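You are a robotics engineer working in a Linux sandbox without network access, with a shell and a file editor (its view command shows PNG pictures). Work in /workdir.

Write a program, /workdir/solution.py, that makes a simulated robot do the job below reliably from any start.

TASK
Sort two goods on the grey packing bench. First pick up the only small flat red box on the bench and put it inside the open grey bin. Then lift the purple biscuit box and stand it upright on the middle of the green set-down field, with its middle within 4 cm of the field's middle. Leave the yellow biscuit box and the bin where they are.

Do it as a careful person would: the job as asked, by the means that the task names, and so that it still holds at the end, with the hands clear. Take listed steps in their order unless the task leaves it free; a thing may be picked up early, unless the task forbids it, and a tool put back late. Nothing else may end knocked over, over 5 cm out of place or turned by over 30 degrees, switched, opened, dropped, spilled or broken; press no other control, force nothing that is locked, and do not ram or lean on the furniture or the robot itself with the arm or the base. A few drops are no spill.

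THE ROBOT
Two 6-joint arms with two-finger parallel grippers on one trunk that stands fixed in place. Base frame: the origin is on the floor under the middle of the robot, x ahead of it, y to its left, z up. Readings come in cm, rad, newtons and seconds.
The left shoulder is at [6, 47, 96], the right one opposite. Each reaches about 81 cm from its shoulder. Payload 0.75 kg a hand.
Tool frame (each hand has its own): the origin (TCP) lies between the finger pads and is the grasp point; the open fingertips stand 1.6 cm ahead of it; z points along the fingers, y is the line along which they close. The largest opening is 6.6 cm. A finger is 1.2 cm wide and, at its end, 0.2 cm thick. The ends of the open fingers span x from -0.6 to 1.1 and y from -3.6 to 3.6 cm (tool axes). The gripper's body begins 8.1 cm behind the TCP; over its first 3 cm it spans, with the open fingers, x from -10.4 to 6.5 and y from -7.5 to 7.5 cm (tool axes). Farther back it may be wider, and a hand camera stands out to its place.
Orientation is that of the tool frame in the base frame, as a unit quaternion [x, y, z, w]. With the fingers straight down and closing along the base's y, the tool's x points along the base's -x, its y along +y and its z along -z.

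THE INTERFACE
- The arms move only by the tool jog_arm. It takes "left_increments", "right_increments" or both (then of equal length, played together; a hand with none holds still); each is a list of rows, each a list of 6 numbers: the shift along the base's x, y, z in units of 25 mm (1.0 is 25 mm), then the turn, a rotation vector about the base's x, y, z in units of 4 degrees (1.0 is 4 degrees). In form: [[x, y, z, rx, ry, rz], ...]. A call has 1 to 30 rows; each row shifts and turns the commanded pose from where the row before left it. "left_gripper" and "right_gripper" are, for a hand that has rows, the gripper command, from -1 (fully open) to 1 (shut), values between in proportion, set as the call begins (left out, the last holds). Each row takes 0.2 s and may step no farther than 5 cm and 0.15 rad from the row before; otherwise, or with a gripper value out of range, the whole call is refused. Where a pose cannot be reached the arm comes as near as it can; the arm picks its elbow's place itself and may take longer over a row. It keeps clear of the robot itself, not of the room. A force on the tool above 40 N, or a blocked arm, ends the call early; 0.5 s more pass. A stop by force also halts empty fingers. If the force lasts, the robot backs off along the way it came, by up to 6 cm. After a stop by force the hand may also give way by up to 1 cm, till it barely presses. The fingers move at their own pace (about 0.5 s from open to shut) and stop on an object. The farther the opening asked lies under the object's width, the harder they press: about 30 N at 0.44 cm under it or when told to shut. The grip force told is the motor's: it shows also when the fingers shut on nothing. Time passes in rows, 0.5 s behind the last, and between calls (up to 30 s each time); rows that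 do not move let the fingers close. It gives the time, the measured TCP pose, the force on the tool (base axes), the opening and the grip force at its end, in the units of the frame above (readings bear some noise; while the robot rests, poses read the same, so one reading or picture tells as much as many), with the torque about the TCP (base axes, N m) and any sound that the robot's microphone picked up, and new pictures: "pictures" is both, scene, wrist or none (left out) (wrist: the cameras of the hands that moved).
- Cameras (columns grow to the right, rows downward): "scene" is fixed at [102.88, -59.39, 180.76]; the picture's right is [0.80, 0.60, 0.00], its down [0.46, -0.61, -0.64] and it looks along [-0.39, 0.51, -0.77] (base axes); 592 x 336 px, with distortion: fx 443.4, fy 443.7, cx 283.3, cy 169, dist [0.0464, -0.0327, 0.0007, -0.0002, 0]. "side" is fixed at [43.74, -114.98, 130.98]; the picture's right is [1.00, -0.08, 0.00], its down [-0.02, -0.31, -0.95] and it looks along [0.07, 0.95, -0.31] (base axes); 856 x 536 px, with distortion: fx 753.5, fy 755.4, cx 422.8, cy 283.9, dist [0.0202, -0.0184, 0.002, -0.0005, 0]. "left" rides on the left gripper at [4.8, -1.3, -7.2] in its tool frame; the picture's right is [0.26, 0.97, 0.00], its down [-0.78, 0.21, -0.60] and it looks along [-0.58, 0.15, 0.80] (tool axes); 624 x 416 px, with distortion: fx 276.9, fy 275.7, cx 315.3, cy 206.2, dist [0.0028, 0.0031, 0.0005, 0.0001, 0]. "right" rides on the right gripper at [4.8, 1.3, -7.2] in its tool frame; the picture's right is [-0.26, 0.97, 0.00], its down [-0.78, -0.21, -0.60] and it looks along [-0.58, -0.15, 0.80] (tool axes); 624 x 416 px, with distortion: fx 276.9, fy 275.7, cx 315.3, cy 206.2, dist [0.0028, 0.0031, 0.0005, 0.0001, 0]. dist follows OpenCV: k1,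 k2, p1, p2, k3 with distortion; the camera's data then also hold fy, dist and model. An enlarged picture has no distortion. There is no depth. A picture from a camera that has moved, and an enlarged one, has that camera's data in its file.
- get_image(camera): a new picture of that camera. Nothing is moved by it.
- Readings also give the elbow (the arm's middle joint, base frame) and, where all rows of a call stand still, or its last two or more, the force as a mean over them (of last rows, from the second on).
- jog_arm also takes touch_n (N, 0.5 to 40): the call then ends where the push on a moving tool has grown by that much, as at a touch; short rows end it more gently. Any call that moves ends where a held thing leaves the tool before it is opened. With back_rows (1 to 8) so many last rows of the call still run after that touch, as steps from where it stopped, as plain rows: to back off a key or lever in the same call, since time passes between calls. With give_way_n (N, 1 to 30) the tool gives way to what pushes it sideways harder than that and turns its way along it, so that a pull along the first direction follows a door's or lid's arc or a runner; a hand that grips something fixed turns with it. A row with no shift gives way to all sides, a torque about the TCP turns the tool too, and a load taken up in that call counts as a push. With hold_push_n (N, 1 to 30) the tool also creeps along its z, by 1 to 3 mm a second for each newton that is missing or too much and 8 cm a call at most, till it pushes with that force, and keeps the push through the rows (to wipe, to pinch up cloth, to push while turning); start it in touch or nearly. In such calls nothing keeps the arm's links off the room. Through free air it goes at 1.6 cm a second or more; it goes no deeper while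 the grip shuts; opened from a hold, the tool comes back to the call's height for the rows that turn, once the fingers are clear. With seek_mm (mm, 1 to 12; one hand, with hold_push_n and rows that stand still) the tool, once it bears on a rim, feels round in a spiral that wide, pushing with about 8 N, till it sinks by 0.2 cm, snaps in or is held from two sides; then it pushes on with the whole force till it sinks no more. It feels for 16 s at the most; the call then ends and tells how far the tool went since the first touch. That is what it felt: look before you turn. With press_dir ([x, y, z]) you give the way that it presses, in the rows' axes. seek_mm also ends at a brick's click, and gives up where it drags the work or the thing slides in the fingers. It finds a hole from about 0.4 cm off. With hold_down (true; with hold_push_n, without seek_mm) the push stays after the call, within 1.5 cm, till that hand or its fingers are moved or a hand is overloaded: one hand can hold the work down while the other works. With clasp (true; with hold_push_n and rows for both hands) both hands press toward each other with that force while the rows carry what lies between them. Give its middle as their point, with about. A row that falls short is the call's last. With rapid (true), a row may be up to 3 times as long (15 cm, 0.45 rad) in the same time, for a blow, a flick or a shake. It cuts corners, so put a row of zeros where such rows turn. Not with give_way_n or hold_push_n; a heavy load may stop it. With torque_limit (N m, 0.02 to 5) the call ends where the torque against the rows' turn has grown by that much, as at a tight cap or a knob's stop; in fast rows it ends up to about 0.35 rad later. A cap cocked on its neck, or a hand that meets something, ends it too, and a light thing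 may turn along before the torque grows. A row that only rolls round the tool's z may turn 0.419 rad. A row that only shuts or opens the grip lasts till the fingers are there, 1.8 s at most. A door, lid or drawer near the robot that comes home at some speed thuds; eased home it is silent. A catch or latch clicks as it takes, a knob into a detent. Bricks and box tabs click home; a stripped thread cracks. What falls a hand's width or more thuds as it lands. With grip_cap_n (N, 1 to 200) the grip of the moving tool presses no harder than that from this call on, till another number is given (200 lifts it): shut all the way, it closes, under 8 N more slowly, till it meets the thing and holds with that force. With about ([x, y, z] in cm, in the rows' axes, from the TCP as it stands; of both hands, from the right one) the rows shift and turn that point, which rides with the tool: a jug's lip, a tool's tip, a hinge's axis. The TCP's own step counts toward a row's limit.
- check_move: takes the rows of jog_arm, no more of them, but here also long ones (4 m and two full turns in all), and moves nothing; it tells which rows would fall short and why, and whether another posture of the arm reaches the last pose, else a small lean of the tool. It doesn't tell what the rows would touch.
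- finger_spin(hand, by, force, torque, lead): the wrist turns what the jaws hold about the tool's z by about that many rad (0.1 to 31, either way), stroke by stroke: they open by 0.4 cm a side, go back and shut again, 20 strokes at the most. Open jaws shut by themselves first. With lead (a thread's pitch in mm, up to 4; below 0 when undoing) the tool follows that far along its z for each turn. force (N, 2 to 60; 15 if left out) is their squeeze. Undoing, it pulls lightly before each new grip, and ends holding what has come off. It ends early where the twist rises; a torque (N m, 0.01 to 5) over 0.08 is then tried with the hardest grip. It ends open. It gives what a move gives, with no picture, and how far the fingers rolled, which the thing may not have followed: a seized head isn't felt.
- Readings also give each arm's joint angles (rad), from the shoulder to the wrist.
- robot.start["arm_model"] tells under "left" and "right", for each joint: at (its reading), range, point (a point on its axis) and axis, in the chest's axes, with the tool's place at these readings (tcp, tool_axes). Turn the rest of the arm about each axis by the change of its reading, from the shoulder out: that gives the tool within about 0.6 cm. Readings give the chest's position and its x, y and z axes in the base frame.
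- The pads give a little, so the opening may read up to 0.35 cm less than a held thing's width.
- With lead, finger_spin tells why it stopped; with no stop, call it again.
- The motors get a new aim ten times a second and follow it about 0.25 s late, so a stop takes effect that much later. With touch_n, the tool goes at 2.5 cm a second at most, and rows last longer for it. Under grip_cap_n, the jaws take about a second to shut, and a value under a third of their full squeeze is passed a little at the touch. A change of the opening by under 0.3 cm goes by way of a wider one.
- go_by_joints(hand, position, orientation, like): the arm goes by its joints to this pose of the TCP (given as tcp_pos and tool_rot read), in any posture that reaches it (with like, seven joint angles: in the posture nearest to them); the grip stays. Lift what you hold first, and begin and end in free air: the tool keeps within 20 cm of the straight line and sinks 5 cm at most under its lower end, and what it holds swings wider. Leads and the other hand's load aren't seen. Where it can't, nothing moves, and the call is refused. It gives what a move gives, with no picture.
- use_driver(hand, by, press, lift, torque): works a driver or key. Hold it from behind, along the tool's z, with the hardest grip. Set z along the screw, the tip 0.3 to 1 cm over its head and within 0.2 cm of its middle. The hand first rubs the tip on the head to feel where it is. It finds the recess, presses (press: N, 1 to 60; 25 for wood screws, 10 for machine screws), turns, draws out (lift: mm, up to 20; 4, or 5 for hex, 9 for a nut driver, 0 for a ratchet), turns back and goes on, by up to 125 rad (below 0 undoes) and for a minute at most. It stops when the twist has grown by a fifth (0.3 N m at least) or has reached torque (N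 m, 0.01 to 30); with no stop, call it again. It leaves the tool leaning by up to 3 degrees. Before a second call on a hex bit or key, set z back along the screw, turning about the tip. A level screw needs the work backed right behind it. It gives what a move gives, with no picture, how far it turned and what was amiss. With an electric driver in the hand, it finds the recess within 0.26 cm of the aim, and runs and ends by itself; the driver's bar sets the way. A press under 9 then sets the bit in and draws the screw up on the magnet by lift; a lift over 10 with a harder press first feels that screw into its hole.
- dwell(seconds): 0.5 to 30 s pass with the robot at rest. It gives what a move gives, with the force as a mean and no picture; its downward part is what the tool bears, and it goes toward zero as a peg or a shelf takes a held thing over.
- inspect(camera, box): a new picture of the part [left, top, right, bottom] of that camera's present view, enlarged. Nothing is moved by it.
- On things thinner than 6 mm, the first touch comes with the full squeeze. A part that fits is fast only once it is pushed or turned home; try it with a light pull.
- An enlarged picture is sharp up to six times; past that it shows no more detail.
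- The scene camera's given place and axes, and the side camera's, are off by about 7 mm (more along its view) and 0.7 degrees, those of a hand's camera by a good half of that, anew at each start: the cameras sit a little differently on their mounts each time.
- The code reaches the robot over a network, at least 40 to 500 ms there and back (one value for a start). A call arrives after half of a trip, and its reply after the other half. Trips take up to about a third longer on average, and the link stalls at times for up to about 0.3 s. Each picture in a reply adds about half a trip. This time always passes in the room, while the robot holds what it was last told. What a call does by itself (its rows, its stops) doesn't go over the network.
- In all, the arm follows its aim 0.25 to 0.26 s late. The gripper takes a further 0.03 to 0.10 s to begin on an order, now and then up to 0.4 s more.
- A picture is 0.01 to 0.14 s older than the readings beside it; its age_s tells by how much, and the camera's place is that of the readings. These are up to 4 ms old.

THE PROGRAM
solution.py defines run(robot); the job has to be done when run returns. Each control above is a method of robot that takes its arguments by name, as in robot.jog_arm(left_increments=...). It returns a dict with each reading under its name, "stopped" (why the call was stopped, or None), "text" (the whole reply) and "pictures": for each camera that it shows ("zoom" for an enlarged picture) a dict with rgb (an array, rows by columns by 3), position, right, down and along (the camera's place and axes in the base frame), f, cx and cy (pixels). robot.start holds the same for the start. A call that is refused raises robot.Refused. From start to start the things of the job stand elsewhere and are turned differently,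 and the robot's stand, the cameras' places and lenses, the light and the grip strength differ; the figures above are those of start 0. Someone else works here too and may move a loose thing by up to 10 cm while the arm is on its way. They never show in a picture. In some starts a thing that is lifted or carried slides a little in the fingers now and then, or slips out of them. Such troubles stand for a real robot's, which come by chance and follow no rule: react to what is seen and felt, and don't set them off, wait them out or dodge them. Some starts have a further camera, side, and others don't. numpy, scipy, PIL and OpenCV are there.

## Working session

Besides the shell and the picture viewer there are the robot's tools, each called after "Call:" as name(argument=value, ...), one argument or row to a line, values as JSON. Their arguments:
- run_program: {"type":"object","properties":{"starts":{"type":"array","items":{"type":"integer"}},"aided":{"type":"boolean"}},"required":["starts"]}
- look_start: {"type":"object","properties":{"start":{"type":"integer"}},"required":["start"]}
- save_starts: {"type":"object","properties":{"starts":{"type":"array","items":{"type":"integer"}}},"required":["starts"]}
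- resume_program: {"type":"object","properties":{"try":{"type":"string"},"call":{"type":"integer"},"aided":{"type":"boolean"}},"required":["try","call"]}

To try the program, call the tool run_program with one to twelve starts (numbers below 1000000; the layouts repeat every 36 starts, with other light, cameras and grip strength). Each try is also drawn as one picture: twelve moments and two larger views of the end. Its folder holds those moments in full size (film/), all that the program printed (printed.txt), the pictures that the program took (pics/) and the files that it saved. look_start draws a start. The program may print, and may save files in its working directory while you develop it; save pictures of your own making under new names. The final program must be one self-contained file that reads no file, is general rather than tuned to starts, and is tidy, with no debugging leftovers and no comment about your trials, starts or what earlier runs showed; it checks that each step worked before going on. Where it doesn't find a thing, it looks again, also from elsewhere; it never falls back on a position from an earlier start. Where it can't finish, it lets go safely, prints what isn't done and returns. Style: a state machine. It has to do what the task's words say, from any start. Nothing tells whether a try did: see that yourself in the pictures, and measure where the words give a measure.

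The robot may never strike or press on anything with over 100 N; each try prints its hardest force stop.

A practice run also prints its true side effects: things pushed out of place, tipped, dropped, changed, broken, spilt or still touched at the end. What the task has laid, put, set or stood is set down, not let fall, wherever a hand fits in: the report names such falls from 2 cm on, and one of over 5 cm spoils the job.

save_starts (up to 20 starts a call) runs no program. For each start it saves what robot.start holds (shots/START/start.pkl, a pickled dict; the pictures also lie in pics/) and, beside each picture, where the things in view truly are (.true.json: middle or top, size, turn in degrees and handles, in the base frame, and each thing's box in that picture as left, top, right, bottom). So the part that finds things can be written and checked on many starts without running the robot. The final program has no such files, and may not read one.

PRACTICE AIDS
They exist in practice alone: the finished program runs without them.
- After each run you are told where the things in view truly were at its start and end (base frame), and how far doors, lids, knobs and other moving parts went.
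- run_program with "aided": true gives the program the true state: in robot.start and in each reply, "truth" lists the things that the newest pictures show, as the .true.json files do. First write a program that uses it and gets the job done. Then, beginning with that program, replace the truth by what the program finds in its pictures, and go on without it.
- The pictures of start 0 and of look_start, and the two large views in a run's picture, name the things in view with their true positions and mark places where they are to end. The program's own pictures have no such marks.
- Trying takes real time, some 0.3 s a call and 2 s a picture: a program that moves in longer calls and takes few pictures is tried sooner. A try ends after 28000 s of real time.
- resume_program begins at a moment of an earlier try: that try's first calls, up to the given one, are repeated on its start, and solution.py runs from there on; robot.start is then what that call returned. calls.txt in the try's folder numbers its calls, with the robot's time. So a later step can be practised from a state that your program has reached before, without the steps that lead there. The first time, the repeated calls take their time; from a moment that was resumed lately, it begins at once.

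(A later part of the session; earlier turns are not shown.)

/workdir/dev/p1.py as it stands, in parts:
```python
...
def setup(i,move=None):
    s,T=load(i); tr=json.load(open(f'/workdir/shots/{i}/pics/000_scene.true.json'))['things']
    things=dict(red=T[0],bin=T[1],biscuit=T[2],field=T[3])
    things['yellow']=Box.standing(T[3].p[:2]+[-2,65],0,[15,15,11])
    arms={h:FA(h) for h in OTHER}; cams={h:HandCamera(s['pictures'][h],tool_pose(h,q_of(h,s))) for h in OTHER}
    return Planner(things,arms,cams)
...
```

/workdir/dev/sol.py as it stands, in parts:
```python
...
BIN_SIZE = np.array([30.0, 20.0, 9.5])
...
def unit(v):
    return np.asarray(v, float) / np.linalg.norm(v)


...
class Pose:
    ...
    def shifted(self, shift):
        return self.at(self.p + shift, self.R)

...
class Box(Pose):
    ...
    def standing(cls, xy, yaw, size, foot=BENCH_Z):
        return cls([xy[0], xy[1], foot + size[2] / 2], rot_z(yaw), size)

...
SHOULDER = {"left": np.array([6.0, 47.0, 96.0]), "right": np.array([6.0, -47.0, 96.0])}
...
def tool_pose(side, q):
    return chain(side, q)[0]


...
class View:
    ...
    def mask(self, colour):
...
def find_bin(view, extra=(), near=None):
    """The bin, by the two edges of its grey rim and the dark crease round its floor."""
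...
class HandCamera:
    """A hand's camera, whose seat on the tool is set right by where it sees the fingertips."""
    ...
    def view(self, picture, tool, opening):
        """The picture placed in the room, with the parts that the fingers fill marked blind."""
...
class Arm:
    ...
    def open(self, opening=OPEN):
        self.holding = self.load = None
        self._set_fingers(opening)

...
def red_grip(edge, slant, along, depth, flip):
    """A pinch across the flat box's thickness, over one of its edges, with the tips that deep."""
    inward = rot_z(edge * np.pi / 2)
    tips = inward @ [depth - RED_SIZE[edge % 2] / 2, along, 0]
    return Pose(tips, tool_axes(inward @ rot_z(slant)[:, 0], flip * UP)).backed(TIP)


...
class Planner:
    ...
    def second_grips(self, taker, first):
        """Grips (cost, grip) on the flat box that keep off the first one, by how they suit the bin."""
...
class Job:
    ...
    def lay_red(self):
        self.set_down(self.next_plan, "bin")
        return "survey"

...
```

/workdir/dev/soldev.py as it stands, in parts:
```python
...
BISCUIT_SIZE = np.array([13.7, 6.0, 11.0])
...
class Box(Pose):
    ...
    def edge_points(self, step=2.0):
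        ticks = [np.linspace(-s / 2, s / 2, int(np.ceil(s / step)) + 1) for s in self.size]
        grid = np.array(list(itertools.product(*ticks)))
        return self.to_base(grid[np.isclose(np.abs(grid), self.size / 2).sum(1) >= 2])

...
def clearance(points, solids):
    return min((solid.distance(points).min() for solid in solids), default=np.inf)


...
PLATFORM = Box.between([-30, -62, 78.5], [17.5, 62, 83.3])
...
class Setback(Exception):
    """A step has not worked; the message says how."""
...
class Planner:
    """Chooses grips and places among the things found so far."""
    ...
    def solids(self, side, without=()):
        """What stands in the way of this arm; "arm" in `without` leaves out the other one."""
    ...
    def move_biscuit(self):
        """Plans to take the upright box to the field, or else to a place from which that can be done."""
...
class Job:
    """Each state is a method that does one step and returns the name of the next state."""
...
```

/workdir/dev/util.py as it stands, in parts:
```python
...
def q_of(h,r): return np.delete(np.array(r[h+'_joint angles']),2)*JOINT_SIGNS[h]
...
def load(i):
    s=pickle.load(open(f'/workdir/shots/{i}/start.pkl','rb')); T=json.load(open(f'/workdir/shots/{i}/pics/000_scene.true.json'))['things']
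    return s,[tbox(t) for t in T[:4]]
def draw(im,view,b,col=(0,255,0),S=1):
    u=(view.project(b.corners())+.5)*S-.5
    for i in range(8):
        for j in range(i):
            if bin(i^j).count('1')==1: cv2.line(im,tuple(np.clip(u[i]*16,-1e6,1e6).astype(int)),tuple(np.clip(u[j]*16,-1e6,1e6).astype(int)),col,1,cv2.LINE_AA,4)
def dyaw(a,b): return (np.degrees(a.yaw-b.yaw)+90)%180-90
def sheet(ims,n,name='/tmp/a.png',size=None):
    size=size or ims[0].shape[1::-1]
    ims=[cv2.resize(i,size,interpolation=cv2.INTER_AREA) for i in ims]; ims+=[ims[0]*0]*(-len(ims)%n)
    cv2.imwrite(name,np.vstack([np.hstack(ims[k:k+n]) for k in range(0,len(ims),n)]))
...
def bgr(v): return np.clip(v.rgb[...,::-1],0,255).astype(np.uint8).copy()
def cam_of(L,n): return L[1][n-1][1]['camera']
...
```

Call:
run_program(
  starts=[16,28,8,2],
)

```text
start 16: the program ran to its end; ended at 434 s after 241 calls; force stops 0; side effects: none; picture: runs/019_start16/film.png
truly, at the start (base frame, cm): small red box middle [27.7, -13.3, 88.5], turned 30.0 degrees; grey order bin middle [44.8, 26.2, 81.2], turned -135.0 degrees; biscuit box middle [27.7, -13.3, 82.0], turned -60.0 degrees; green set-down field top [54.5, -18.0, 76.5], turned -90.0 degrees
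truly, at the end (base frame, cm): small red box middle [43.2, 28.6, 78.0], turned -45.0 degrees; grey order bin middle [44.8, 26.2, 81.2], turned -135.0 degrees; biscuit box middle [54.1, -17.0, 82.0], turned -84.0 degrees; green set-down field top [54.5, -18.0, 76.5], turned -90.0 degrees; biscuit box middle [52.0, 58.4, 82.0], turned -84.0 degrees
truly, parts that move: check scale tare button slides from 0 (shut) to 2 (open) mm: -0 at the start, -0 to -0 on the way, -0 at the end; shipping box lid turns from 0 (shut) to 112 (open) degrees: -0 at the start, -0 to -0 on the way, -0 at the end; start button slides from 0 (shut) to 5 (open) mm: -0 at the start, -0 to -0 on the way, -0 at the end; stop button slides from 0 (shut) to 5 (open) mm: -0 at the start, -0 to -0 on the way, -0 at the end; main switch turns from 0 (shut) to 90 (open) degrees: 90 at the start, 90 to 90 on the way, 90 at the end
The red box has slid in the fingers and is put back.
grip_biscuit: the purple box is no longer where the right hand saw it
The purple box has slid in the fingers and is put back.
The purple box has slid in the fingers and is put back.
The red box is in the bin and the purple box stands on the field.
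su pir chl su pir chl ror par ror lar su grb re su grb chl su grb chl su grb chl stb su t=433

start 28: the program ran to its end; ended at 296 s after 194 calls; force stops 0; side effects: none; picture: runs/019_start28/film.png
truly, at the start (base frame, cm): small red box middle [35.9, -24.6, 88.5], turned 161.0 degrees; grey order bin middle [63.4, 15.2, 81.2], turned -139.0 degrees; biscuit box middle [35.9, -24.6, 82.0], turned 71.0 degrees; green set-down field top [59.5, -18.0, 76.5], turned -90.0 degrees; start button middle [74.0, -38.8, 82.9], slid to -0.0 (shut 0.0, open 0.5); stop button middle [74.0, -45.0, 82.9], slid to -0.0 (shut 0.0, open 0.5); jog button middle [74.0, -51.2, 82.9], slid to -0.0 (shut 0.0, open 0.5); shipping box lid middle [79.2, -18.0, 85.3], turned to -0.0 degrees (shut 0.0, open 112.0)
truly, at the end (base frame, cm): small red box middle [61.9, 16.6, 78.0], turned 137.0 degrees; grey order bin middle [63.4, 15.2, 81.2], turned -139.0 degrees; biscuit box middle [59.6, -18.6, 82.0], turned 180.0 degrees; green set-down field top [59.5, -18.0, 76.5], turned -90.0 degrees; biscuit box middle [57.0, 43.2, 82.0], turned -84.0 degrees
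truly, parts that move: start button slides from 0 (shut) to 5 (open) mm: -0 at the start, -0 to -0 on the way, -0 at the end; stop button slides from 0 (shut) to 5 (open) mm: -0 at the start, -0 to -0 on the way, -0 at the end; jog button slides from 0 (shut) to 5 (open) mm: -0 at the start, -0 to -0 on the way, -0 at the end; shipping box lid turns from 0 (shut) to 112 (open) degrees: -0 at the start, -0 to -0 on the way, -0 at the end; reset button slides from 0 (shut) to 5 (open) mm: -0 at the start, -0 to -0 on the way, -0 at the end; main switch turns from 0 (shut) to 90 (open) degrees: 90 at the start, 90 to 90 on the way, 90 at the end; lane selector turns from -60 (shut) to 60 (open) degrees: -60 at the start, -60 to -60 on the way, -60 at the end; emergency stop knob slides from 0 (shut) to 13 (open) mm: 0 at the start, 0 to 0 on the way, 0 at the end
The red box has slid in the fingers and is put back.
The purple box has slid in the fingers and is put back.
The red box is in the bin and the purple box stands on the field.
su pir chl su pir chl ror par ror lar su grb chl su grb chl stb su t=296

start 8: the program ran to its end; ended at 310 s after 193 calls; force stops 0; side effects: none; picture: runs/019_start8/film.png
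truly, at the start (base frame, cm): small red box middle [34.1, -24.7, 88.5], turned -175.0 degrees; grey order bin middle [47.6, 10.8, 81.2], turned -3.0 degrees; biscuit box middle [34.1, -24.7, 82.0], turned 95.0 degrees; green set-down field top [59.5, -13.0, 76.5], turned -90.0 degrees
truly, at the end (base frame, cm): small red box middle [48.2, 6.3, 78.0], turned 85.0 degrees; grey order bin middle [47.6, 10.8, 81.2], turned -3.0 degrees; biscuit box middle [59.3, -13.3, 82.0], turned 58.0 degrees; green set-down field top [59.5, -13.0, 76.5], turned -90.0 degrees; biscuit box middle [57.0, 44.3, 82.0], turned -84.0 degrees
truly, parts that move: start button slides from 0 (shut) to 5 (open) mm: -0 at the start, -0 to -0 on the way, -0 at the end; stop button slides from 0 (shut) to 5 (open) mm: -0 at the start, -0 to -0 on the way, -0 at the end; jog button slides from 0 (shut) to 5 (open) mm: -0 at the start, -0 to -0 on the way, -0 at the end; reset button slides from 0 (shut) to 5 (open) mm: -0 at the start, -0 to -0 on the way, -0 at the end; main switch turns from 0 (shut) to 90 (open) degrees: 90 at the start, 90 to 90 on the way, 90 at the end; shipping box lid turns from 0 (shut) to 112 (open) degrees: -0 at the start, -0 to -0 on the way, -0 at the end; lane selector turns from -60 (shut) to 60 (open) degrees: -60 at the start, -60 to -60 on the way, -60 at the end; emergency stop knob slides from 0 (shut) to 13 (open) mm: 0 at the start, 0 to 0 on the way, 0 at the end
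The red box has slid in the fingers and is put back.
The purple box has slid in the fingers and is put back.
The red box is in the bin and the purple box stands on the field.
su pir chl su pir chl ror par ror lar su grb chl su grb chl stb su t=309

start 2: the program ran to its end; ended at 368 s after 198 calls; force stops 0; side effects: none; picture: runs/019_start2/film.png
truly, at the start (base frame, cm): small red box middle [34.0, -23.2, 88.5], turned 163.0 degrees; grey order bin middle [65.3, 8.1, 81.2], turned 88.0 degrees; biscuit box middle [34.0, -23.2, 82.0], turned 73.0 degrees; green set-down field top [64.5, -18.0, 76.5], turned -90.0 degrees
truly, at the end (base frame, cm): small red box middle [62.3, 6.8, 78.0], turned -8.0 degrees; grey order bin middle [65.5, 7.1, 81.2], turned 88.0 degrees; biscuit box middle [64.7, -18.9, 82.0], turned 178.0 degrees; green set-down field top [64.5, -18.0, 76.5], turned -90.0 degrees
truly, parts that move: start button slides from 0 (shut) to 5 (open) mm: -0 at the start, -0 to -0 on the way, -0 at the end; stop button slides from 0 (shut) to 5 (open) mm: -0 at the start, -0 to -0 on the way, -0 at the end; jog button slides from 0 (shut) to 5 (open) mm: -0 at the start, -0 to -0 on the way, -0 at the end; shipping box lid turns from 0 (shut) to 112 (open) degrees: -0 at the start, -0 to -0 on the way, -0 at the end; reset button slides from 0 (shut) to 5 (open) mm: -0 at the start, -0 to -0 on the way, -0 at the end; main switch turns from 0 (shut) to 90 (open) degrees: 90 at the start, 90 to 90 on the way, 90 at the end
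The red box has slid in the fingers and is put back.
The purple box has slid in the fingers and is put back.
The red box is in the bin and the purple box stands on the field.
su pir chl su pir chl ror par ror lar su grb chl su grb chl stb su t=367
```

```bash
cd /workdir && grep -h "bite\|hold #\|feel\|STATE\|put back" runs/019_start16/trace.txt | cut -c1-150; grep -h "bite" runs/019_start{28,8,2}/trace.txt; sed -n '/STATE lay_red/,/STATE survey/p' runs/019_start2/trace.txt | cut -c1-150 | head -48;  grep "plan lay" runs/019_start2/trace.txt
```

```text
STATE survey #2 t=2
STATE pinch_red #8 t=12
STATE check_lift #22 t=67
  hold #23 red d [ 0.43 -0.02  0.32] [ 0.3   0.7  -0.29] [0.97] [67] o 1.91 down [ 0.04 -1.    0.04]
  bite red 1.5547088491281928
The red box has slid in the fingers and is put back.
  feel 5.850429848994511
STATE survey #41 t=91
STATE pinch_red #49 t=98
STATE check_lift #59 t=150
  hold #60 red d [ 0.08  0.   -0.04] [-0.1   2.52  0.13] [0.98] [53] o 1.86 down [-0.05 -1.   -0.01]
  bite red 2.0864787764860293
STATE route_red #60 t=150
STATE pass_red #61 t=150
  hold #64 red d [ 0.   -0.04  0.35] [-0.23  1.83 -0.27] [1.] [54] o 1.86 down [-0.   -1.    0.01]
  hold #77 red d [-0.17 -0.03  0.03] [-0.52 -0.62  0.07] [0.97] [66] o 1.84 down [0.05 1.   0.02]
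STATE route_red #77 t=189
STATE lay_red #78 t=189
  hold #82 red d [0.36 0.01 0.27] [ 0.1   6.31 -0.31] [0.97] [73] o 1.87 down [-0.    0.4   0.92]
  feel 10.457326591502753
STATE survey #111 t=234
STATE grip_biscuit #116 t=239
STATE recover #123 t=258
STATE survey #128 t=270
STATE grip_biscuit #132 t=270
  feel None
STATE check_lift #149 t=300
  hold #150 biscuit d [-0.01 -0.03 -0.03] [-0.24 -0.33  0.15] [0.93] [27] o 5.84 down [-0.23 -0.    0.97]
  bite biscuit 4.567443446221272
The purple box has slid in the fingers and is put back.
  feel 3.577462901582299
STATE survey #162 t=315
STATE grip_biscuit #167 t=321
  feel None
STATE check_lift #187 t=356
  hold #188 biscuit d [-0.72  0.03  3.94] [0.12 1.51 0.23] [0.89] [47] o 5.84 down [-0.22 -0.    0.97]
  bite biscuit 0.5591479415964411
The purple box has slid in the fingers and is put back.
  feel 0.9627297989174934
STATE survey #196 t=368
STATE grip_biscuit #201 t=373
  feel None
STATE check_lift #218 t=405
  hold #219 biscuit d [-0.11 -0.07 -0.03] [-0.14  1.06  0.48] [0.96] [44] o 5.83 down [ 0.31 -0.02  0.95]
  bite biscuit 4.59844771538055
STATE stand_biscuit #219 t=405
  hold #221 biscuit d [-0.02 -0.    0.7 ] [-0.14 -1.09 -0.5 ] [0.94] [48] o 5.83 down [0.27 0.01 0.96]
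  feel 4.051913806045265
STATE survey #236 t=428
  bite red 1.0215310276370904
  bite red 1.3309352172489533
  bite biscuit 4.385640646055101
  bite biscuit 4.385640646055101
  bite red 1.122566488735968
  bite red 1.5597273660200273
  bite biscuit 4.385640646055101
  bite biscuit 4.385640646055101
  bite red 1.3380320163561255
  bite red 2.048316754337392
  bite biscuit 4.385640646055101
  bite biscuit 4.385640646055101
STATE lay_red #72 t=181
   #73 193 l n5 at [ 32.25   3.71 105.84] err [ 0.11 -0.2  -0.07] dq [-2  4 -9  4 -7 -7] way ------ F [5.3, -2.5, -8.4] o 1.86
   #74 200 l n28 at [ 57.97   8.37 107.35] err [0.09 0.11 0.12] dq [ 0  0 -3  8  1  1] way ++-+-+ F [-20.5, 13.8, -7.9] o 1.86
   #75 202 l n6 at [58.57  7.97 97.16] err [-0.09  0.25 -0.28] dq [  2  -9  25   0 -12   2] way +++--+ F [2.4, -2.2, 5.7] o 1.86
  hold #76 red d [-0.11 -0.    0.03] [-0.01 -1.33 -0.06] [1.] [39] o 1.86 down [-0.46 -0.3   0.84]
  find_bin #77 [66.08  8.78 81.25] yaw 1 tilt 0.0 q 0.76
  reframe scene [-0.95 -2.04 -0.  ] now [ 0.23 -2.63  0.  ]
  compare_load #78 scene [(0.93, 65), (0.91, 64), (0.94, 66), (0.34, 24), (0.44, 33)]
   #79 206 l n5 at [57.84  5.15 96.62] err [ 0.13 -0.12  0.2 ] dq [  0   8 -21   1  11   4] way -+-+-- F [-22.0, 17.0, -3.6] o 1.86
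   #80 207 l n1 at [57.88  5.16 95.92] err [ 0.17 -0.12  0.08] dq [  0   8 -15   3   3  -7] way --+--- F [23.6, -17.6, 1.9] o 1.86
   #81 208 l n1 at [57.59  5.08 95.01] err [-0.12 -0.19 -0.25] dq [-2  3  2 -4 -3  1] way --+--+ F [26.4, -20.3, 1.8] o 1.86
   #82 208 l n1 at [57.75  5.48 94.61] err [ 0.03  0.2  -0.08] dq [ 3 -5 12  0 -7  7] way +-++-+ F [25.4, -19.9, -0.6] o 1.86
   #83 209 l n1 at [57.69  5.39 94.29] err [-0.02  0.11  0.19] dq [ 2 -6  4 -2  1  5] way -++--- F [4.2, -1.7, 5.3] o 1.86
   #84 210 l n1 at [57.69  5.21 93.59] err [-0.02 -0.07  0.07] dq [ 0  0 -1 -2  0  3] way -++--- F [2.0, -1.9, 4.8] o 1.86
   #85 211 l n1 at [57.68  5.21 92.81] err [-0.03 -0.07 -0.13] dq [ 0  3 -1 -3  0 -4] way -++--- F [2.5, -1.7, 4.9] o 1.86
   #86 212 l n1 at [57.82  5.21 92.64] err [ 0.11 -0.07  0.27] dq [ 0 -1 -5  3 -2  2] way -+++-+ F [6.5, -3.5, 6.8] o 1.86
   #87 213 l n1 at [57.65  5.27 92.41] err [-0.06 -0.01  0.04] dq [ 0 -3  4 -1 -2  4] way -++-+- F [5.8, -5.1, 5.2] o 1.87
   #88 214 l n1 at [57.77  5.25 92.03] err [ 0.06 -0.03  0.24] dq [ 0 -5  4  2 -8 -5] way -++--- F [4.3, -3.1, 6.6] o 1.86
   #89 215 l n1 at [57.84  5.22 91.88] err [ 0.12 -0.06  0.67] dq [ 0 -8 -2  4 -3 -7] way -++--+ F [2.1, -1.1, 7.8] o 1.87
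   #90 216 l n1 at [57.71  5.43 90.78] err [ 0.    0.15 -0.43] dq [ 3  5  3 -3  1  3] way -++-++ F [-0.3, 0.9, 7.1] o 1.86
   #91 216 l n1 at [57.84  5.48 90.57] err [ 0.13  0.2  -0.06] dq [ 3  1 -1  5  2 -4] way -+++-+ F [2.1, 0.3, 7.0] o 1.86
   #92 217 l n1 at [57.66  5.47 89.43] err [-0.05  0.2  -0.61] dq [ 2  7  3  2  3 -4] way -++--+ F [4.2, -0.6, 4.4] o 1.86
   #93 218 l n1 at [57.7   5.35 89.4 ] err [-0.01  0.08 -0.07] dq [ 0  1 -2  7  6 -2] way --+--+ F [23.5, -16.5, -3.5] o 1.86
   #94 219 l n1 at [57.58  5.19 89.03] err [-0.13 -0.08  0.15] dq [-2 -5  4  1 -1  1] way -++--+ F [-3.7, 5.6, 4.6] o 1.86
   #95 220 l n1 at [57.69  5.25 88.17] err [-0.02 -0.03 -0.13] dq [  2   1   3 -11  -4  10] way +++--+ F [1.9, -1.6, 4.8] o 1.86
   #96 221 l n1 at [57.67  5.23 87.76] err [-0.04 -0.04  0.03] dq [ 0  0 -1 -2  2  3] way -+++-- F [-0.1, 2.2, 3.3] o 1.86
   #97 222 l n1 at [57.74  5.21 87.18] err [ 0.02 -0.07  0.04] dq [ 0  2 -5  0  2 -2] way -+++-- F [2.4, -1.1, 4.3] o 1.86
   #98 223 l n1 at [57.62  5.15 86.47] err [-0.09 -0.12 -0.1 ] dq [-2  2  0  1 -1  0] way -++--+ F [2.6, -1.7, 5.3] o 1.86
   #99 224 l n1 at [57.74  5.31 85.93] err [ 0.03  0.03 -0.05] dq [ 2  1 -1 -4  1  9] way +++--+ F [0.9, -1.8, 5.0] o 1.86
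   #100 225 l n1 at [57.82  5.31 85.4 ] err [ 0.11  0.03 -0.01] dq [ 2  1  0 -1 -5  2] way -+++-- F [2.4, -2.7, 4.9] o 1.86
   #101 226 l n1 at [57.82  5.34 84.98] err [0.11 0.06 0.15] dq [ 2 -2  0  1 -2 -3] way -+++-- F [-15.0, 12.7, 4.7] o 1.86
   #102 226 l n1 at [57.86  5.26 84.87] err [ 0.14 -0.02  0.63] dq [ 2 -8 -2 -2  1 -6] way -++--+ F [3.2, -1.6, 8.9] o 1.86
   #103 227 l n1 at [57.89  5.24 84.89] err [ 0.17 -0.04  0.65] dq [ 2 -8 -2 -2 -1 -6] way -+++-+ F [-10.8, 10.5, 8.0] o 1.86
   #104 228 l n1 at [57.89  5.21 84.91] err [ 0.   -0.03  0.01] dq [ 0  0  0 -2 -1  2] way -+++-+ F [-10.9, 8.2, 2.1] o 1.86
  feel 11.486573236593266
   #105 fingers left 3.8 3.78 0.5
   #106 233 l n12 at [55.81  7.18 89.17] err [-0.08 -0.13  0.3 ] dq [ -4  -5  -1  10   2 -13] way +-+-++ F [18.0, -13.9, -3.7] o 3.78
   #107 236 l n10 at [55.71  7.4  98.12] err [-0.09  0.22 -0.05] dq [ 2 -5  8  0  4  2] way +--++- F [-0.3, -0.2, -7.4] o 3.78
   #108 fingers left 6.6 6.58 0.0
STATE survey #108 t=238
  plan lay left cost 4.1 at [58.67  7.72 85.43] z [ 0.37 -0.4  -0.84] grip [-3.69 -4.03  0.06] [ 0.48  0.88 -0.01] box [61.8  5.4 81.6] yaw -18 tilt 73.0
```

```bash
cd /workdir/dev && cat replay.py; cat hov.py | head -30; cat > wb.py <<'E'
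from util import *
import re,os
def cases(pat):
    for d in sorted(glob.glob('/workdir/runs/'+pat)):
        if not os.path.exists(d+'/trace.txt'): continue
        T=open(d+'/trace.txt').read()
        for m in re.finditer(r"plan lay (\w+) cost ([\d.]+) at \[(.*?)\] z \[(.*?)\] grip \[(.*?)\] \[(.*?)\] box.*?STATE lay_red.*?hold #(\d+) red.*?find_bin #\d+ \[(.*?)\] yaw (\S+).*?reframe (\w+) \[(.*?)\]",T,re.S):
            yield d,m
def hview(L,n,side):
    S,log=L; cam=HandCamera(S['pictures'][side],tool_pose(side,q_of(side,S))); r=S
    for k,kw,rep in log[:n]:
        if isinstance(rep,dict) and side+'_opening' in rep: r=rep
        if k=='get_image' and kw['camera']==side:
            v=cam.view(rep['pictures'][side],tool_pose(side,q_of(side,r)),r[side+'_opening'])
    return v,tool_pose(side,q_of(side,r))
if __name__=='__main__':
    ims=[]
    for d,m in cases(sys.argv[1]):
        L=pickle.load(open(d+'/log.pkl','rb')); n=int(m[7]); side=cam_of(L,n)
        v,tool=hview(L,n,side)
        b=Box.standing(np.array(m[8].split(),float)+np.array(m[11].split(),float),np.radians(float(m[9])),BIN_SIZE)
        v.blind|=cv2.dilate(cv2.morphologyEx(v.mask('red').astype(np.uint8),cv2.MORPH_CLOSE,np.ones((41,41),np.uint8)),np.ones((7,7),np.uint8))>0
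        f,q=find_bin(v,near=b.p)
        print(d[-11:],side,'q %.2f'%q,(f.p-b.p).round(1),'%.0f'%dyaw(f,b),'shift',m[11])
        im=bgr(v); draw(im,v,b,(255,0,0)); draw(im,v,f,(0,255,0)); ims.append(im)
    sheet(ims[:12],4,size=(400,267))
E
python wb.py '01[89]_*'
```

```text
import sys,pickle,glob,importlib; sys.path.insert(0,'/workdir/dev')
import numpy as np
np.set_printoptions(precision=2,suppress=True,linewidth=200)
class Stop(BaseException): pass
class Fake:
    class Refused(Exception): pass
    def __init__(s,L,upto): s.start,s.log=L; s.n=0; s.upto=upto
    def __getattr__(s,k):
        def call(**kw):
            if s.n>=min(s.upto,len(s.log)): s.next=(k,kw); raise Stop()
            name,args,r=s.log[s.n]; s.n+=1
            assert name==k,(s.n,name,k)
            if isinstance(r,str): raise s.Refused(r)
            return r
        return call
def replay(name,upto,mod):
    L=pickle.load(open(glob.glob(f'/workdir/runs/{name}')[0]+'/log.pkl','rb'))
    m=importlib.import_module(mod); job=m.Job(Fake(L,upto))
    try: job.run()
    except Stop: pass
    return m,job,L
import sys,re; sys.path.insert(0,'/workdir/dev')
from util import *
def hovers(run):
    d=glob.glob(f'/workdir/runs/{run}')[0]; t=open(d+'/trace.txt').read().split('STATE ')
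    out=[]
    for part in t:
        if part.startswith('lay_red'):
            m=re.search(r'hold #(\d+)',part)
            if m: out.append(int(m.group(1)))
    return out
def last(L,n):
    for k in range(n-1,-1,-1):
        r=L[1][k][2]
        if isinstance(r,dict) and 'left_tcp_pos' in r: return r
if __name__=='__main__':
    ims=[]
    for i in (2,3,4,5,6,7,8,9,11,13):
        run=f'013_start{i}'; L=runlog(run+'/'[:0]) if i>1 else None
        n=hovers(run)[0]; v=raw_view(L,n); im=bgr(v)
        s,T=load(i)
        draw(im,v,T[1]); cv2.putText(im,f'{i} {cam_of(L,n)}',(5,25),0,0.8,(0,255,255),2); ims.append(im)
    sheet(ims,4,size=(420,280))
/018_start1 left q 0.19 [  1.8 -10.8   0. ] 7 shift -1.63  1.15  0.8 
018_start12 left q 0.26 [8.2 3.8 0. ] 89 shift  1.   -1.34  0.  
018_start16 left q 0.55 [-2.1 -4.7  0. ] 88 shift  1.1  -2.75 -0.  
018_start18 left q 0.39 [ 17.2 -16.8   0. ] 55 shift  0.24 -0.89 -0.  
018_start31 left q 0.23 [24.4 16.9  0. ] 20 shift  0.35  0.5  -0.  
018_start32 left q 0.26 [14.4 -0.1  0. ] -8 shift  0.49 -0.72 -0.  
018_start33 left q 0.20 [-1.3 -9.1  0. ] 10 shift -0.46  1.08  0.  
018_start34 left q 0.27 [ -1.3 -10.    0. ] -2 shift  0.72 -0.83 -0.  
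018_start35 left q 0.33 [12.9 -4.   0. ] 30 shift  0.83  0.87 -0.  
018_start36 left q 0.52 [15.2  0.4  0. ] 11 shift  0.3  -0.28  0.  
018_start38 left q 0.37 [  1.6 -15.3   0. ] 89 shift -0.96 -1.96 -0.  
018_start38 left q 0.50 [-0.3  1.6  0. ] -1 shift  0.31  0.66 -0.  
018_start46 left q 0.47 [4.8 0.5 0. ] 88 shift  0.21  0.99 -0.  
019_start16 left q 0.31 [-5.9  3.5  0. ] 21 shift  0.39  0.07 -0.  
/019_start2 left q 0.52 [ -5.5 -15.1   0. ] 88 shift -0.95 -2.04 -0.  
019_start28 left q 0.42 [1.1 1.9 0. ] -3 shift  1.13 -0.34  0.  
/019_start8 left q 0.32 [  2.8 -15.2   0. ] 4 shift -0.23 -0.29 -0.  
```

View /tmp/a.png

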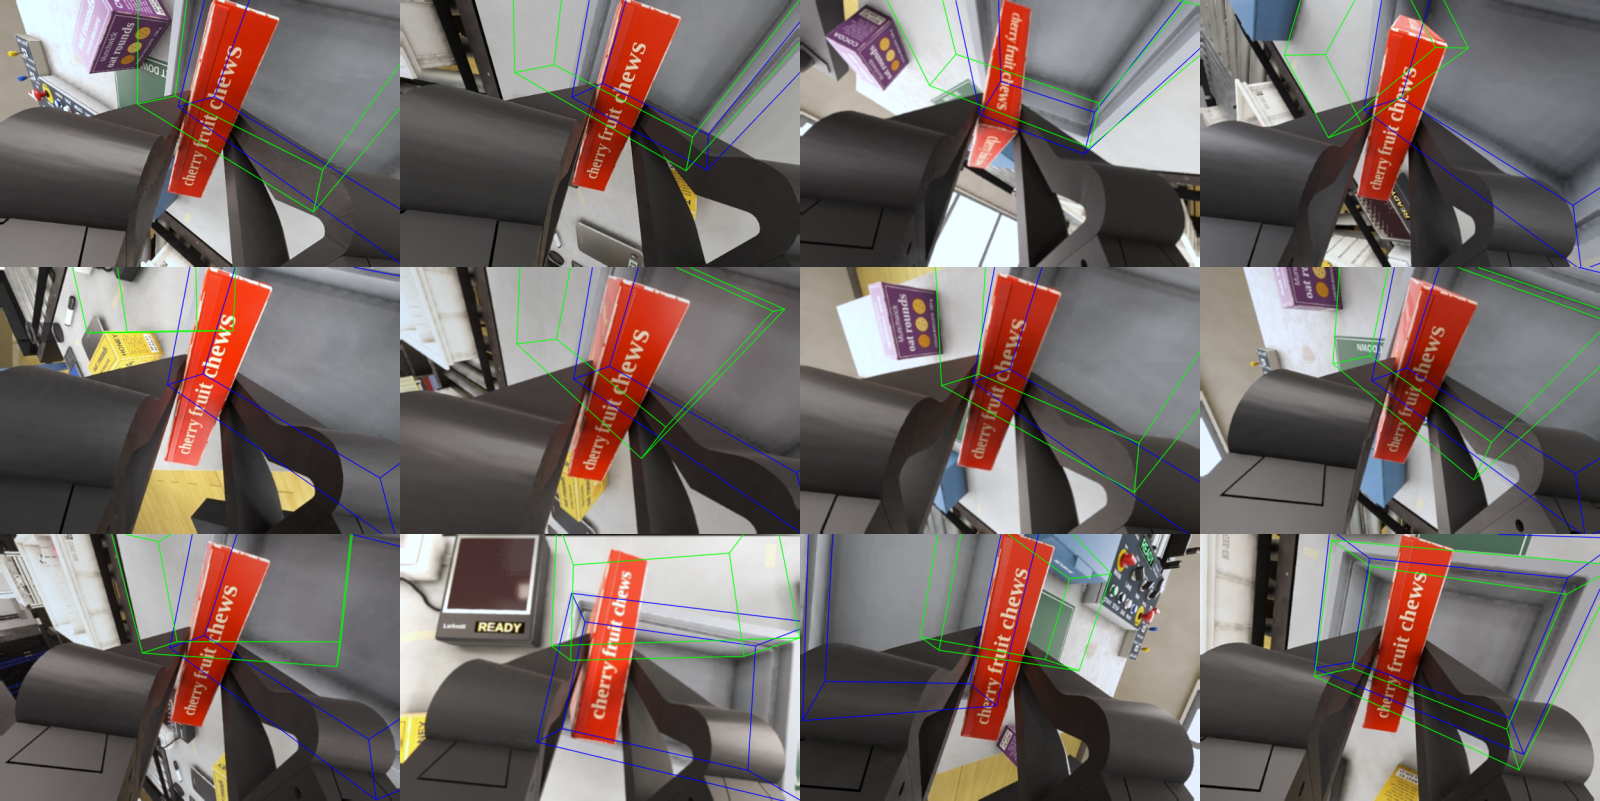

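```bash
cd /workdir && cat > dev/x_force.py <<'E'

def _no(s): raise Setback("forced")
_rr=Job.route_red; _pa=Planner.put_aside; _sv=Job.survey; MODE=[None]
def _survey(s):
    r=_sv(s)
    if MODE[0] is None:
        y=s.things['biscuit'].p
        MODE[0]=min([((47,-3),'A'),((43,-12),'B'),((52,-17),'C'),((25,-7),'D')],key=lambda m:np.linalg.norm(y[:2]-m[0]))[1]
        print('mode',MODE[0])
    return r
Job.survey=_survey
Job.route_red=lambda s:_no(s) if MODE[0] in 'AD' else _rr(s)
Job.stand_biscuit=_no
Planner.put_aside=lambda s,a:None if MODE[0] in 'CD' else _pa(s,a)
E
cat dev/soldev.py dev/x_force.py > solution.py
```

```text
(no output)
```

Call:
run_program(
  starts=[23,26,27,30],
)

```text
start 23: the program ran to its end; ended at 164 s after 99 calls; force stops 0; side effects: none; picture: runs/020_start23/film.png
truly, at the start (base frame, cm): small red box middle [47.1, -2.8, 88.5], turned -58.0 degrees; grey order bin middle [45.7, 28.1, 81.2], turned 152.0 degrees; biscuit box middle [47.1, -2.8, 82.0], turned -148.0 degrees; green set-down field top [59.5, -23.0, 76.5], turned -90.0 degrees
truly, at the end (base frame, cm): small red box middle [34.6, -15.9, 77.5], turned -89.0 degrees; grey order bin middle [45.7, 28.1, 81.2], turned 152.0 degrees; biscuit box middle [47.1, -2.8, 82.0], turned -148.0 degrees; green set-down field top [59.5, -23.0, 76.5], turned -90.0 degrees; biscuit box middle [57.0, 54.4, 82.0], turned -84.0 degrees
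truly, parts that move: check scale tare button slides from 0 (shut) to 2 (open) mm: -0 at the start, -0 to -0 on the way, -0 at the end; shipping box lid turns from 0 (shut) to 112 (open) degrees: -0 at the start, -0 to -0 on the way, -0 at the end
route_red: forced
route_red: forced
route_red: forced
route_red: forced
route_red: forced
route_red: forced
Not done: the red box is not in the bin.
Not done: the purple box does not stand on the middle of the field.
su pir chl re re re re re re re re re re re re giu re re t=164

start 26: the program ran to its end; ended at 198 s after 144 calls; force stops 0; side effects: none; picture: runs/020_start26/film.png
truly, at the start (base frame, cm): small red box middle [43.4, -12.1, 88.5], turned -51.0 degrees; grey order bin middle [49.2, 18.2, 81.2], turned 59.0 degrees; biscuit box middle [43.4, -12.1, 82.0], turned -142.0 degrees; green set-down field top [64.5, -18.0, 76.5], turned -90.0 degrees
truly, at the end (base frame, cm): small red box middle [51.2, 16.8, 78.0], turned -32.0 degrees; grey order bin middle [49.2, 18.2, 81.2], turned 58.0 degrees; biscuit box middle [42.5, -6.4, 82.0], turned -151.0 degrees; green set-down field top [64.5, -18.0, 76.5], turned -90.0 degrees
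truly, parts that move: shipping box lid turns from 0 (shut) to 112 (open) degrees: -0 at the start, -0 to -0 on the way, -0 at the end; start button slides from 0 (shut) to 5 (open) mm: -0 at the start, -0 to -0 on the way, -0 at the end
stand_biscuit: forced
stand_biscuit: forced
stand_biscuit: forced
stand_biscuit: forced
stand_biscuit: forced
stand_biscuit: forced
stand_biscuit: forced
Not done: the purple box does not stand on the middle of the field.
su pir chl ror lar su grb chl re re re re re re re re re re re re giu re re t=198

start 27: the program ran to its end; ended at 227 s after 170 calls; force stops 0; side effects: none; picture: runs/020_start27/film.png
truly, at the start (base frame, cm): small red box middle [51.9, -17.0, 88.5], turned 102.0 degrees; grey order bin middle [62.3, 22.4, 81.2], turned -6.0 degrees; biscuit box middle [51.9, -17.0, 82.0], turned 12.0 degrees; green set-down field top [59.5, -13.0, 76.5], turned -90.0 degrees
truly, at the end (base frame, cm): small red box middle [64.2, 25.8, 78.0], turned 174.0 degrees; grey order bin middle [62.3, 22.4, 81.2], turned -6.0 degrees; biscuit box middle [47.3, -21.5, 82.0], turned 14.0 degrees; green set-down field top [59.5, -13.0, 76.5], turned -90.0 degrees; biscuit box middle [57.0, 49.4, 82.0], turned -84.0 degrees
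truly, parts that move: shipping box lid turns from 0 (shut) to 112 (open) degrees: -0 at the start, -0 to -0 on the way, -0 at the end; start button slides from 0 (shut) to 5 (open) mm: -0 at the start, -0 to -0 on the way, -0 at the end; stop button slides from 0 (shut) to 5 (open) mm: -0 at the start, -0 to -0 on the way, -0 at the end; main switch turns from 0 (shut) to 90 (open) degrees: 90 at the start, 90 to 90 on the way, 90 at the end; jog button slides from 0 (shut) to 5 (open) mm: -0 at the start, -0 to -0 on the way, -0 at the end; lane selector turns from -60 (shut) to 60 (open) degrees: -60 at the start, -60 to -60 on the way, -60 at the end; reset button slides from 0 (shut) to 5 (open) mm: -0 at the start, -0 to -0 on the way, -0 at the end
stand_biscuit: forced
stand_biscuit: forced
stand_biscuit: forced
stand_biscuit: forced
stand_biscuit: forced
give_up: there is no free place on the bench
give_up: there is no free place on the bench
Not done: the purple box does not stand on the middle of the field.
su pir chl ror lar su grb re su grb chl re re re re re re re re re re re giu re re re re t=227

start 30: the program ran to its end; ended at 119 s after 85 calls; force stops 0; side effects: none; picture: runs/020_start30/film.png
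truly, at the start (base frame, cm): small red box middle [25.0, -7.0, 88.5], turned 153.0 degrees; grey order bin middle [34.9, 17.0, 81.2], turned -99.0 degrees; biscuit box middle [25.0, -7.0, 82.0], turned 63.0 degrees; green set-down field top [54.5, -13.0, 76.5], turned -90.0 degrees
truly, at the end (base frame, cm): small red box middle [24.7, -6.9, 88.5], turned 153.0 degrees; grey order bin middle [34.9, 17.0, 81.2], turned -99.0 degrees; biscuit box middle [25.0, -7.0, 82.0], turned 63.0 degrees; green set-down field top [54.5, -13.0, 76.5], turned -90.0 degrees; biscuit box middle [45.4, 54.0, 82.0], turned -84.0 degrees
truly, parts that move: shipping box lid turns from 0 (shut) to 112 (open) degrees: -0 at the start, -0 to -0 on the way, -0 at the end; start button slides from 0 (shut) to 5 (open) mm: -0 at the start, -0 to -0 on the way, -0 at the end; stop button slides from 0 (shut) to 5 (open) mm: -0 at the start, -0 to -0 on the way, -0 at the end
route_red: forced
route_red: forced
route_red: forced
route_red: forced
give_up: there is no free place on the bench
give_up: there is no free place on the bench
Not done: the red box is not in the bin.
Not done: the purple box does not stand on the middle of the field.
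su pir chl re re re re re re re re re re re re giu re re re re t=119
```

```bash
cd /workdir && cp dev/soldev.py solution.py && cd dev && cat > p2.py <<'E'
from p1 import *
part=int(sys.argv[1]); rng=np.random.default_rng(part)
for i in range(part,36,2):
    P=setup(i); del P.things['red']; b0=P.things['biscuit']; out='%2d'%i
    k=0
    while k<4:
        a=rng.uniform(0,2*np.pi); r=rng.uniform(5,10); b=Box.standing(b0.p[:2]+r*np.array([np.cos(a),np.sin(a)]),b0.yaw+rng.normal(0,.2),BISCUIT_SIZE)
        if clearance(b.edge_points(1)+[0,0,.1],[P.things['bin'],PLATFORM]+P.solids('right',['biscuit','arm'])[3:6])<1.0: continue
        k+=1; P.things['biscuit']=b; t=time.time(); mv=P.move_biscuit()
        out+=' | (%.0f,%.0f,%.0f) '%(b.p[0],b.p[1],np.degrees(b.yaw)%180)+('%s %.1f d%.0f'%(mv[0].side[0],mv[0].cost+mv[1].cost,np.linalg.norm((mv[1].box.p-P.things['field'].p)[:2])) if mv else 'NONE')
    print(out,flush=True)
E
(timeout 560 python p2.py 0 > /tmp/p2a.txt &  timeout 560 python p2.py 1 > /tmp/p2b.txt; wait); cat /tmp/p2a.txt /tmp/p2b.txt | sort -n
```

```text
 0 | (48,-11,5) r 1.8 d0 | (61,-5,2) r 2.4 d0 | (45,-11,170) r 1.8 d0 | (61,-10,178) r 1.6 d0
 1 | (37,-22,143) r 1.1 d0 | (53,-23,144) r 0.9 d0 | (50,-27,143) r 1.0 d0 | (56,-19,145) r 1.0 d0
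 2 | (37,-27,59) r 1.6 d0 | (38,-15,69) r 2.0 d0 | (32,-16,72) r 2.1 d0 | (40,-17,77) r 1.8 d0
 3 | (43,-1,6) r 1.0 d0 | (56,-4,7) r 1.7 d0 | (41,-9,17) r 0.8 d0 | (41,-4,11) r 0.7 d0
 4 | (29,-23,40) r 1.0 d0 | (42,-19,52) r 0.9 d0 | (31,-24,47) r 1.0 d0 | (32,-26,53) r 1.1 d0
 5 | (42,-36,38) r 1.1 d0 | (48,-20,45) r 1.2 d0 | (39,-29,40) r 1.2 d0 | (52,-36,50) r 1.2 d0
 6 | (32,-24,178) r 1.1 d0 | (35,-15,160) r 1.1 d0 | (28,-11,164) r 1.1 d0 | (29,-26,148) r 1.1 d0
 7 | (45,6,125) l 1.9 d31 | (50,2,141) l 2.6 d18 | (47,-8,127) r 2.6 d0 | (50,-3,120) l 2.6 d18
 8 | (29,-21,115) r 1.6 d0 | (28,-28,92) r 1.7 d0 | (37,-15,102) r 1.5 d0 | (41,-20,103) r 1.4 d0
 9 | (56,-7,144) l 4.2 d18 | (47,-8,130) r 2.7 d0 | (57,5,146) l 7.2 d25 | (45,2,152) l 6.3 d31
10 | (29,-19,64) r 1.5 d0 | (48,-23,54) r 1.6 d0 | (38,-30,45) r 1.4 d0 | (40,-29,30) r 1.5 d0
11 | (25,-15,62) r 1.2 d0 | (36,-12,88) r 1.1 d0 | (30,-13,65) r 1.1 d0 | (38,-3,72) r 1.0 d0
12 | (35,-26,28) r 1.7 d0 | (36,-26,40) r 1.7 d0 | (47,-15,16) r 1.5 d0 | (43,-18,33) r 2.7 d0
13 | (32,11,159) l 1.4 d31 | (29,12,134) r 5.6 d0 | (30,11,152) l 1.2 d31 | (29,14,170) l 1.3 d31
14 | (53,-13,28) r 1.2 d0 | (47,1,54) r 1.3 d0 | (45,0,53) r 1.3 d0 | (51,-10,50) r 1.4 d0
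15 | (46,-3,86) r 1.1 d0 | (38,-14,102) r 1.2 d0 | (46,-15,66) r 1.2 d0 | (35,-6,83) r 1.2 d0
16 | (36,-12,122) r 0.8 d0 | (33,-16,136) r 0.8 d0 | (34,-11,133) r 0.8 d0 | (35,-15,121) r 0.8 d0
17 | (40,0,17) r 1.1 d0 | (39,-15,25) r 1.1 d0 | (30,-11,16) r 1.3 d0 | (33,-6,14) r 1.1 d0
18 | (54,-6,64) r 1.3 d0 | (58,-11,76) r 1.4 d0 | (45,-19,61) r 1.6 d0 | (51,-9,88) r 1.4 d0
19 | (32,-25,28) r 1.2 d0 | (33,-37,26) r 1.2 d0 | (37,-25,19) r 1.2 d0 | (26,-27,16) r 1.3 d0
20 | (28,-34,7) r 1.0 d0 | (28,-30,5) r 1.1 d0 | (39,-21,175) r 0.9 d0 | (44,-25,167) r 0.9 d0
21 | (38,-12,27) r 1.1 d0 | (43,-26,20) r 1.2 d0 | (38,-12,35) r 1.2 d0 | (55,-19,20) r 1.0 d0
22 | (51,-18,123) r 3.1 d0 | (56,-10,133) l 10.4 d22 | (46,-23,132) r 1.7 d0 | (52,-18,131) r 2.0 d0
23 | (43,-8,33) r 0.7 d0 | (42,-3,13) r 0.7 d0 | (53,-4,19) r 1.2 d0 | (41,-1,38) r 0.7 d0
24 | (34,-6,39) r 1.1 d0 | (42,-15,30) r 1.1 d0 | (47,-16,34) r 1.1 d0 | (36,-17,31) r 1.2 d0
25 | (61,-4,33) r 1.9 d0 | (59,-12,171) r 1.5 d0 | (50,-10,2) r 1.4 d0 | (62,-4,11) r 2.3 d0
26 | (43,-21,16) r 2.0 d0 | (49,-6,26) r 1.4 d0 | (47,-6,33) r 1.5 d0 | (36,-15,54) r 3.0 d0
27 | (46,-16,173) r 1.3 d0 | (45,-20,18) r 1.6 d0 | (45,-23,35) r 2.0 d0 | (47,-21,4) r 1.3 d0
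28 | (28,-26,49) r 1.2 d0 | (44,-25,70) r 1.2 d0 | (37,-34,56) r 1.1 d0 | (33,-19,78) r 1.1 d0
29 | (39,-8,53) r 0.8 d0 | (30,-16,38) r 0.9 d0 | (35,-17,26) r 0.9 d0 | (35,-21,27) r 0.9 d0
30 | (30,-8,58) r 1.1 d0 | (31,-3,89) r 1.0 d0 | (30,-10,57) r 1.1 d0 | (33,-3,62) r 1.0 d0
31 | (59,-2,159) l 3.9 d18 | (58,7,154) l 2.7 d31 | (57,4,152) l 2.7 d31 | (56,7,145) l 2.6 d18
32 | (30,-13,164) r 1.8 d0 | (33,-5,167) r 1.7 d0 | (27,-14,144) r 1.8 d0 | (31,-16,170) r 1.8 d0
33 | (50,-22,2) r 1.1 d0 | (36,-27,2) r 1.4 d0 | (46,-18,6) r 1.2 d0 | (47,-15,178) r 1.2 d0
34 | (42,-33,146) r 0.8 d0 | (36,-38,178) r 0.8 d0 | (38,-34,22) r 0.8 d0 | (28,-27,31) r 0.9 d0
35 | (33,-14,46) r 1.1 d0 | (41,-4,68) r 0.9 d0 | (39,-3,59) r 0.9 d0 | (25,-4,69) r 1.9 d0
```

```bash
cd /workdir/dev && cat > p3.py <<'E'
from p1 import *
for i in map(int,sys.argv[1:]):
    P=setup(i); del P.things['red']; b0=P.things['bin']; out='%2d %s'%(i,b0.p[:2])
    away=unit((b0.p-SHOULDER['left'])*[1,1,0])
    for d in (0,1.5,3,4.5):
        P.things['bin']=b0.shifted(d*away); t=time.time()
        g=P.second_grips('left',red_grip(0,0,0,2.3,1)); gr=P.second_grips('right',red_grip(0,0,0,2.3,1))
        out+=' | %.1f: L %.1f R %.1f'%(d,min(c for c,_ in g),min(c for c,_ in gr))
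    print(out,flush=True)
E
(timeout 570 python p3.py 0 10 28 > /tmp/p2a.txt &  timeout 570 python p3.py 2 5 20 > /tmp/p2b.txt; wait); cat /tmp/p2a.txt /tmp/p2b.txt | sort -n
```

```text
 0 [70.7 23.5] | 0.0: L 4.3 R 20.0 | 1.5: L 4.7 R 20.0 | 3.0: L 5.7 R 20.0 | 4.5: L 9.0 R 20.0
 2 [65.3  8.1] | 0.0: L 4.5 R 20.0 | 1.5: L 5.6 R 20.0 | 3.0: L 6.1 R 20.0 | 4.5: L 6.9 R 20.0
 5 [64.8  9.9] | 0.0: L 3.3 R 20.0 | 1.5: L 4.5 R 20.0 | 3.0: L 5.2 R 20.0 | 4.5: L 5.4 R 20.0
10 [61.7  2.4] | 0.0: L 4.4 R 9.2 | 1.5: L 6.3 R 9.5 | 3.0: L 6.9 R 20.0 | 4.5: L 9.6 R 20.0
20 [59.3  7.7] | 0.0: L 2.3 R 20.0 | 1.5: L 2.8 R 20.0 | 3.0: L 3.2 R 20.0 | 4.5: L 4.1 R 20.0
28 [63.4 15.2] | 0.0: L 2.4 R 20.0 | 1.5: L 2.9 R 20.0 | 3.0: L 3.2 R 20.0 | 4.5: L 3.8 R 20.0
```

```bash
cd /workdir && cmp dev/soldev.py solution.py && cp dev/sol.py dev/sol021.py
```

```text
(no output)
```

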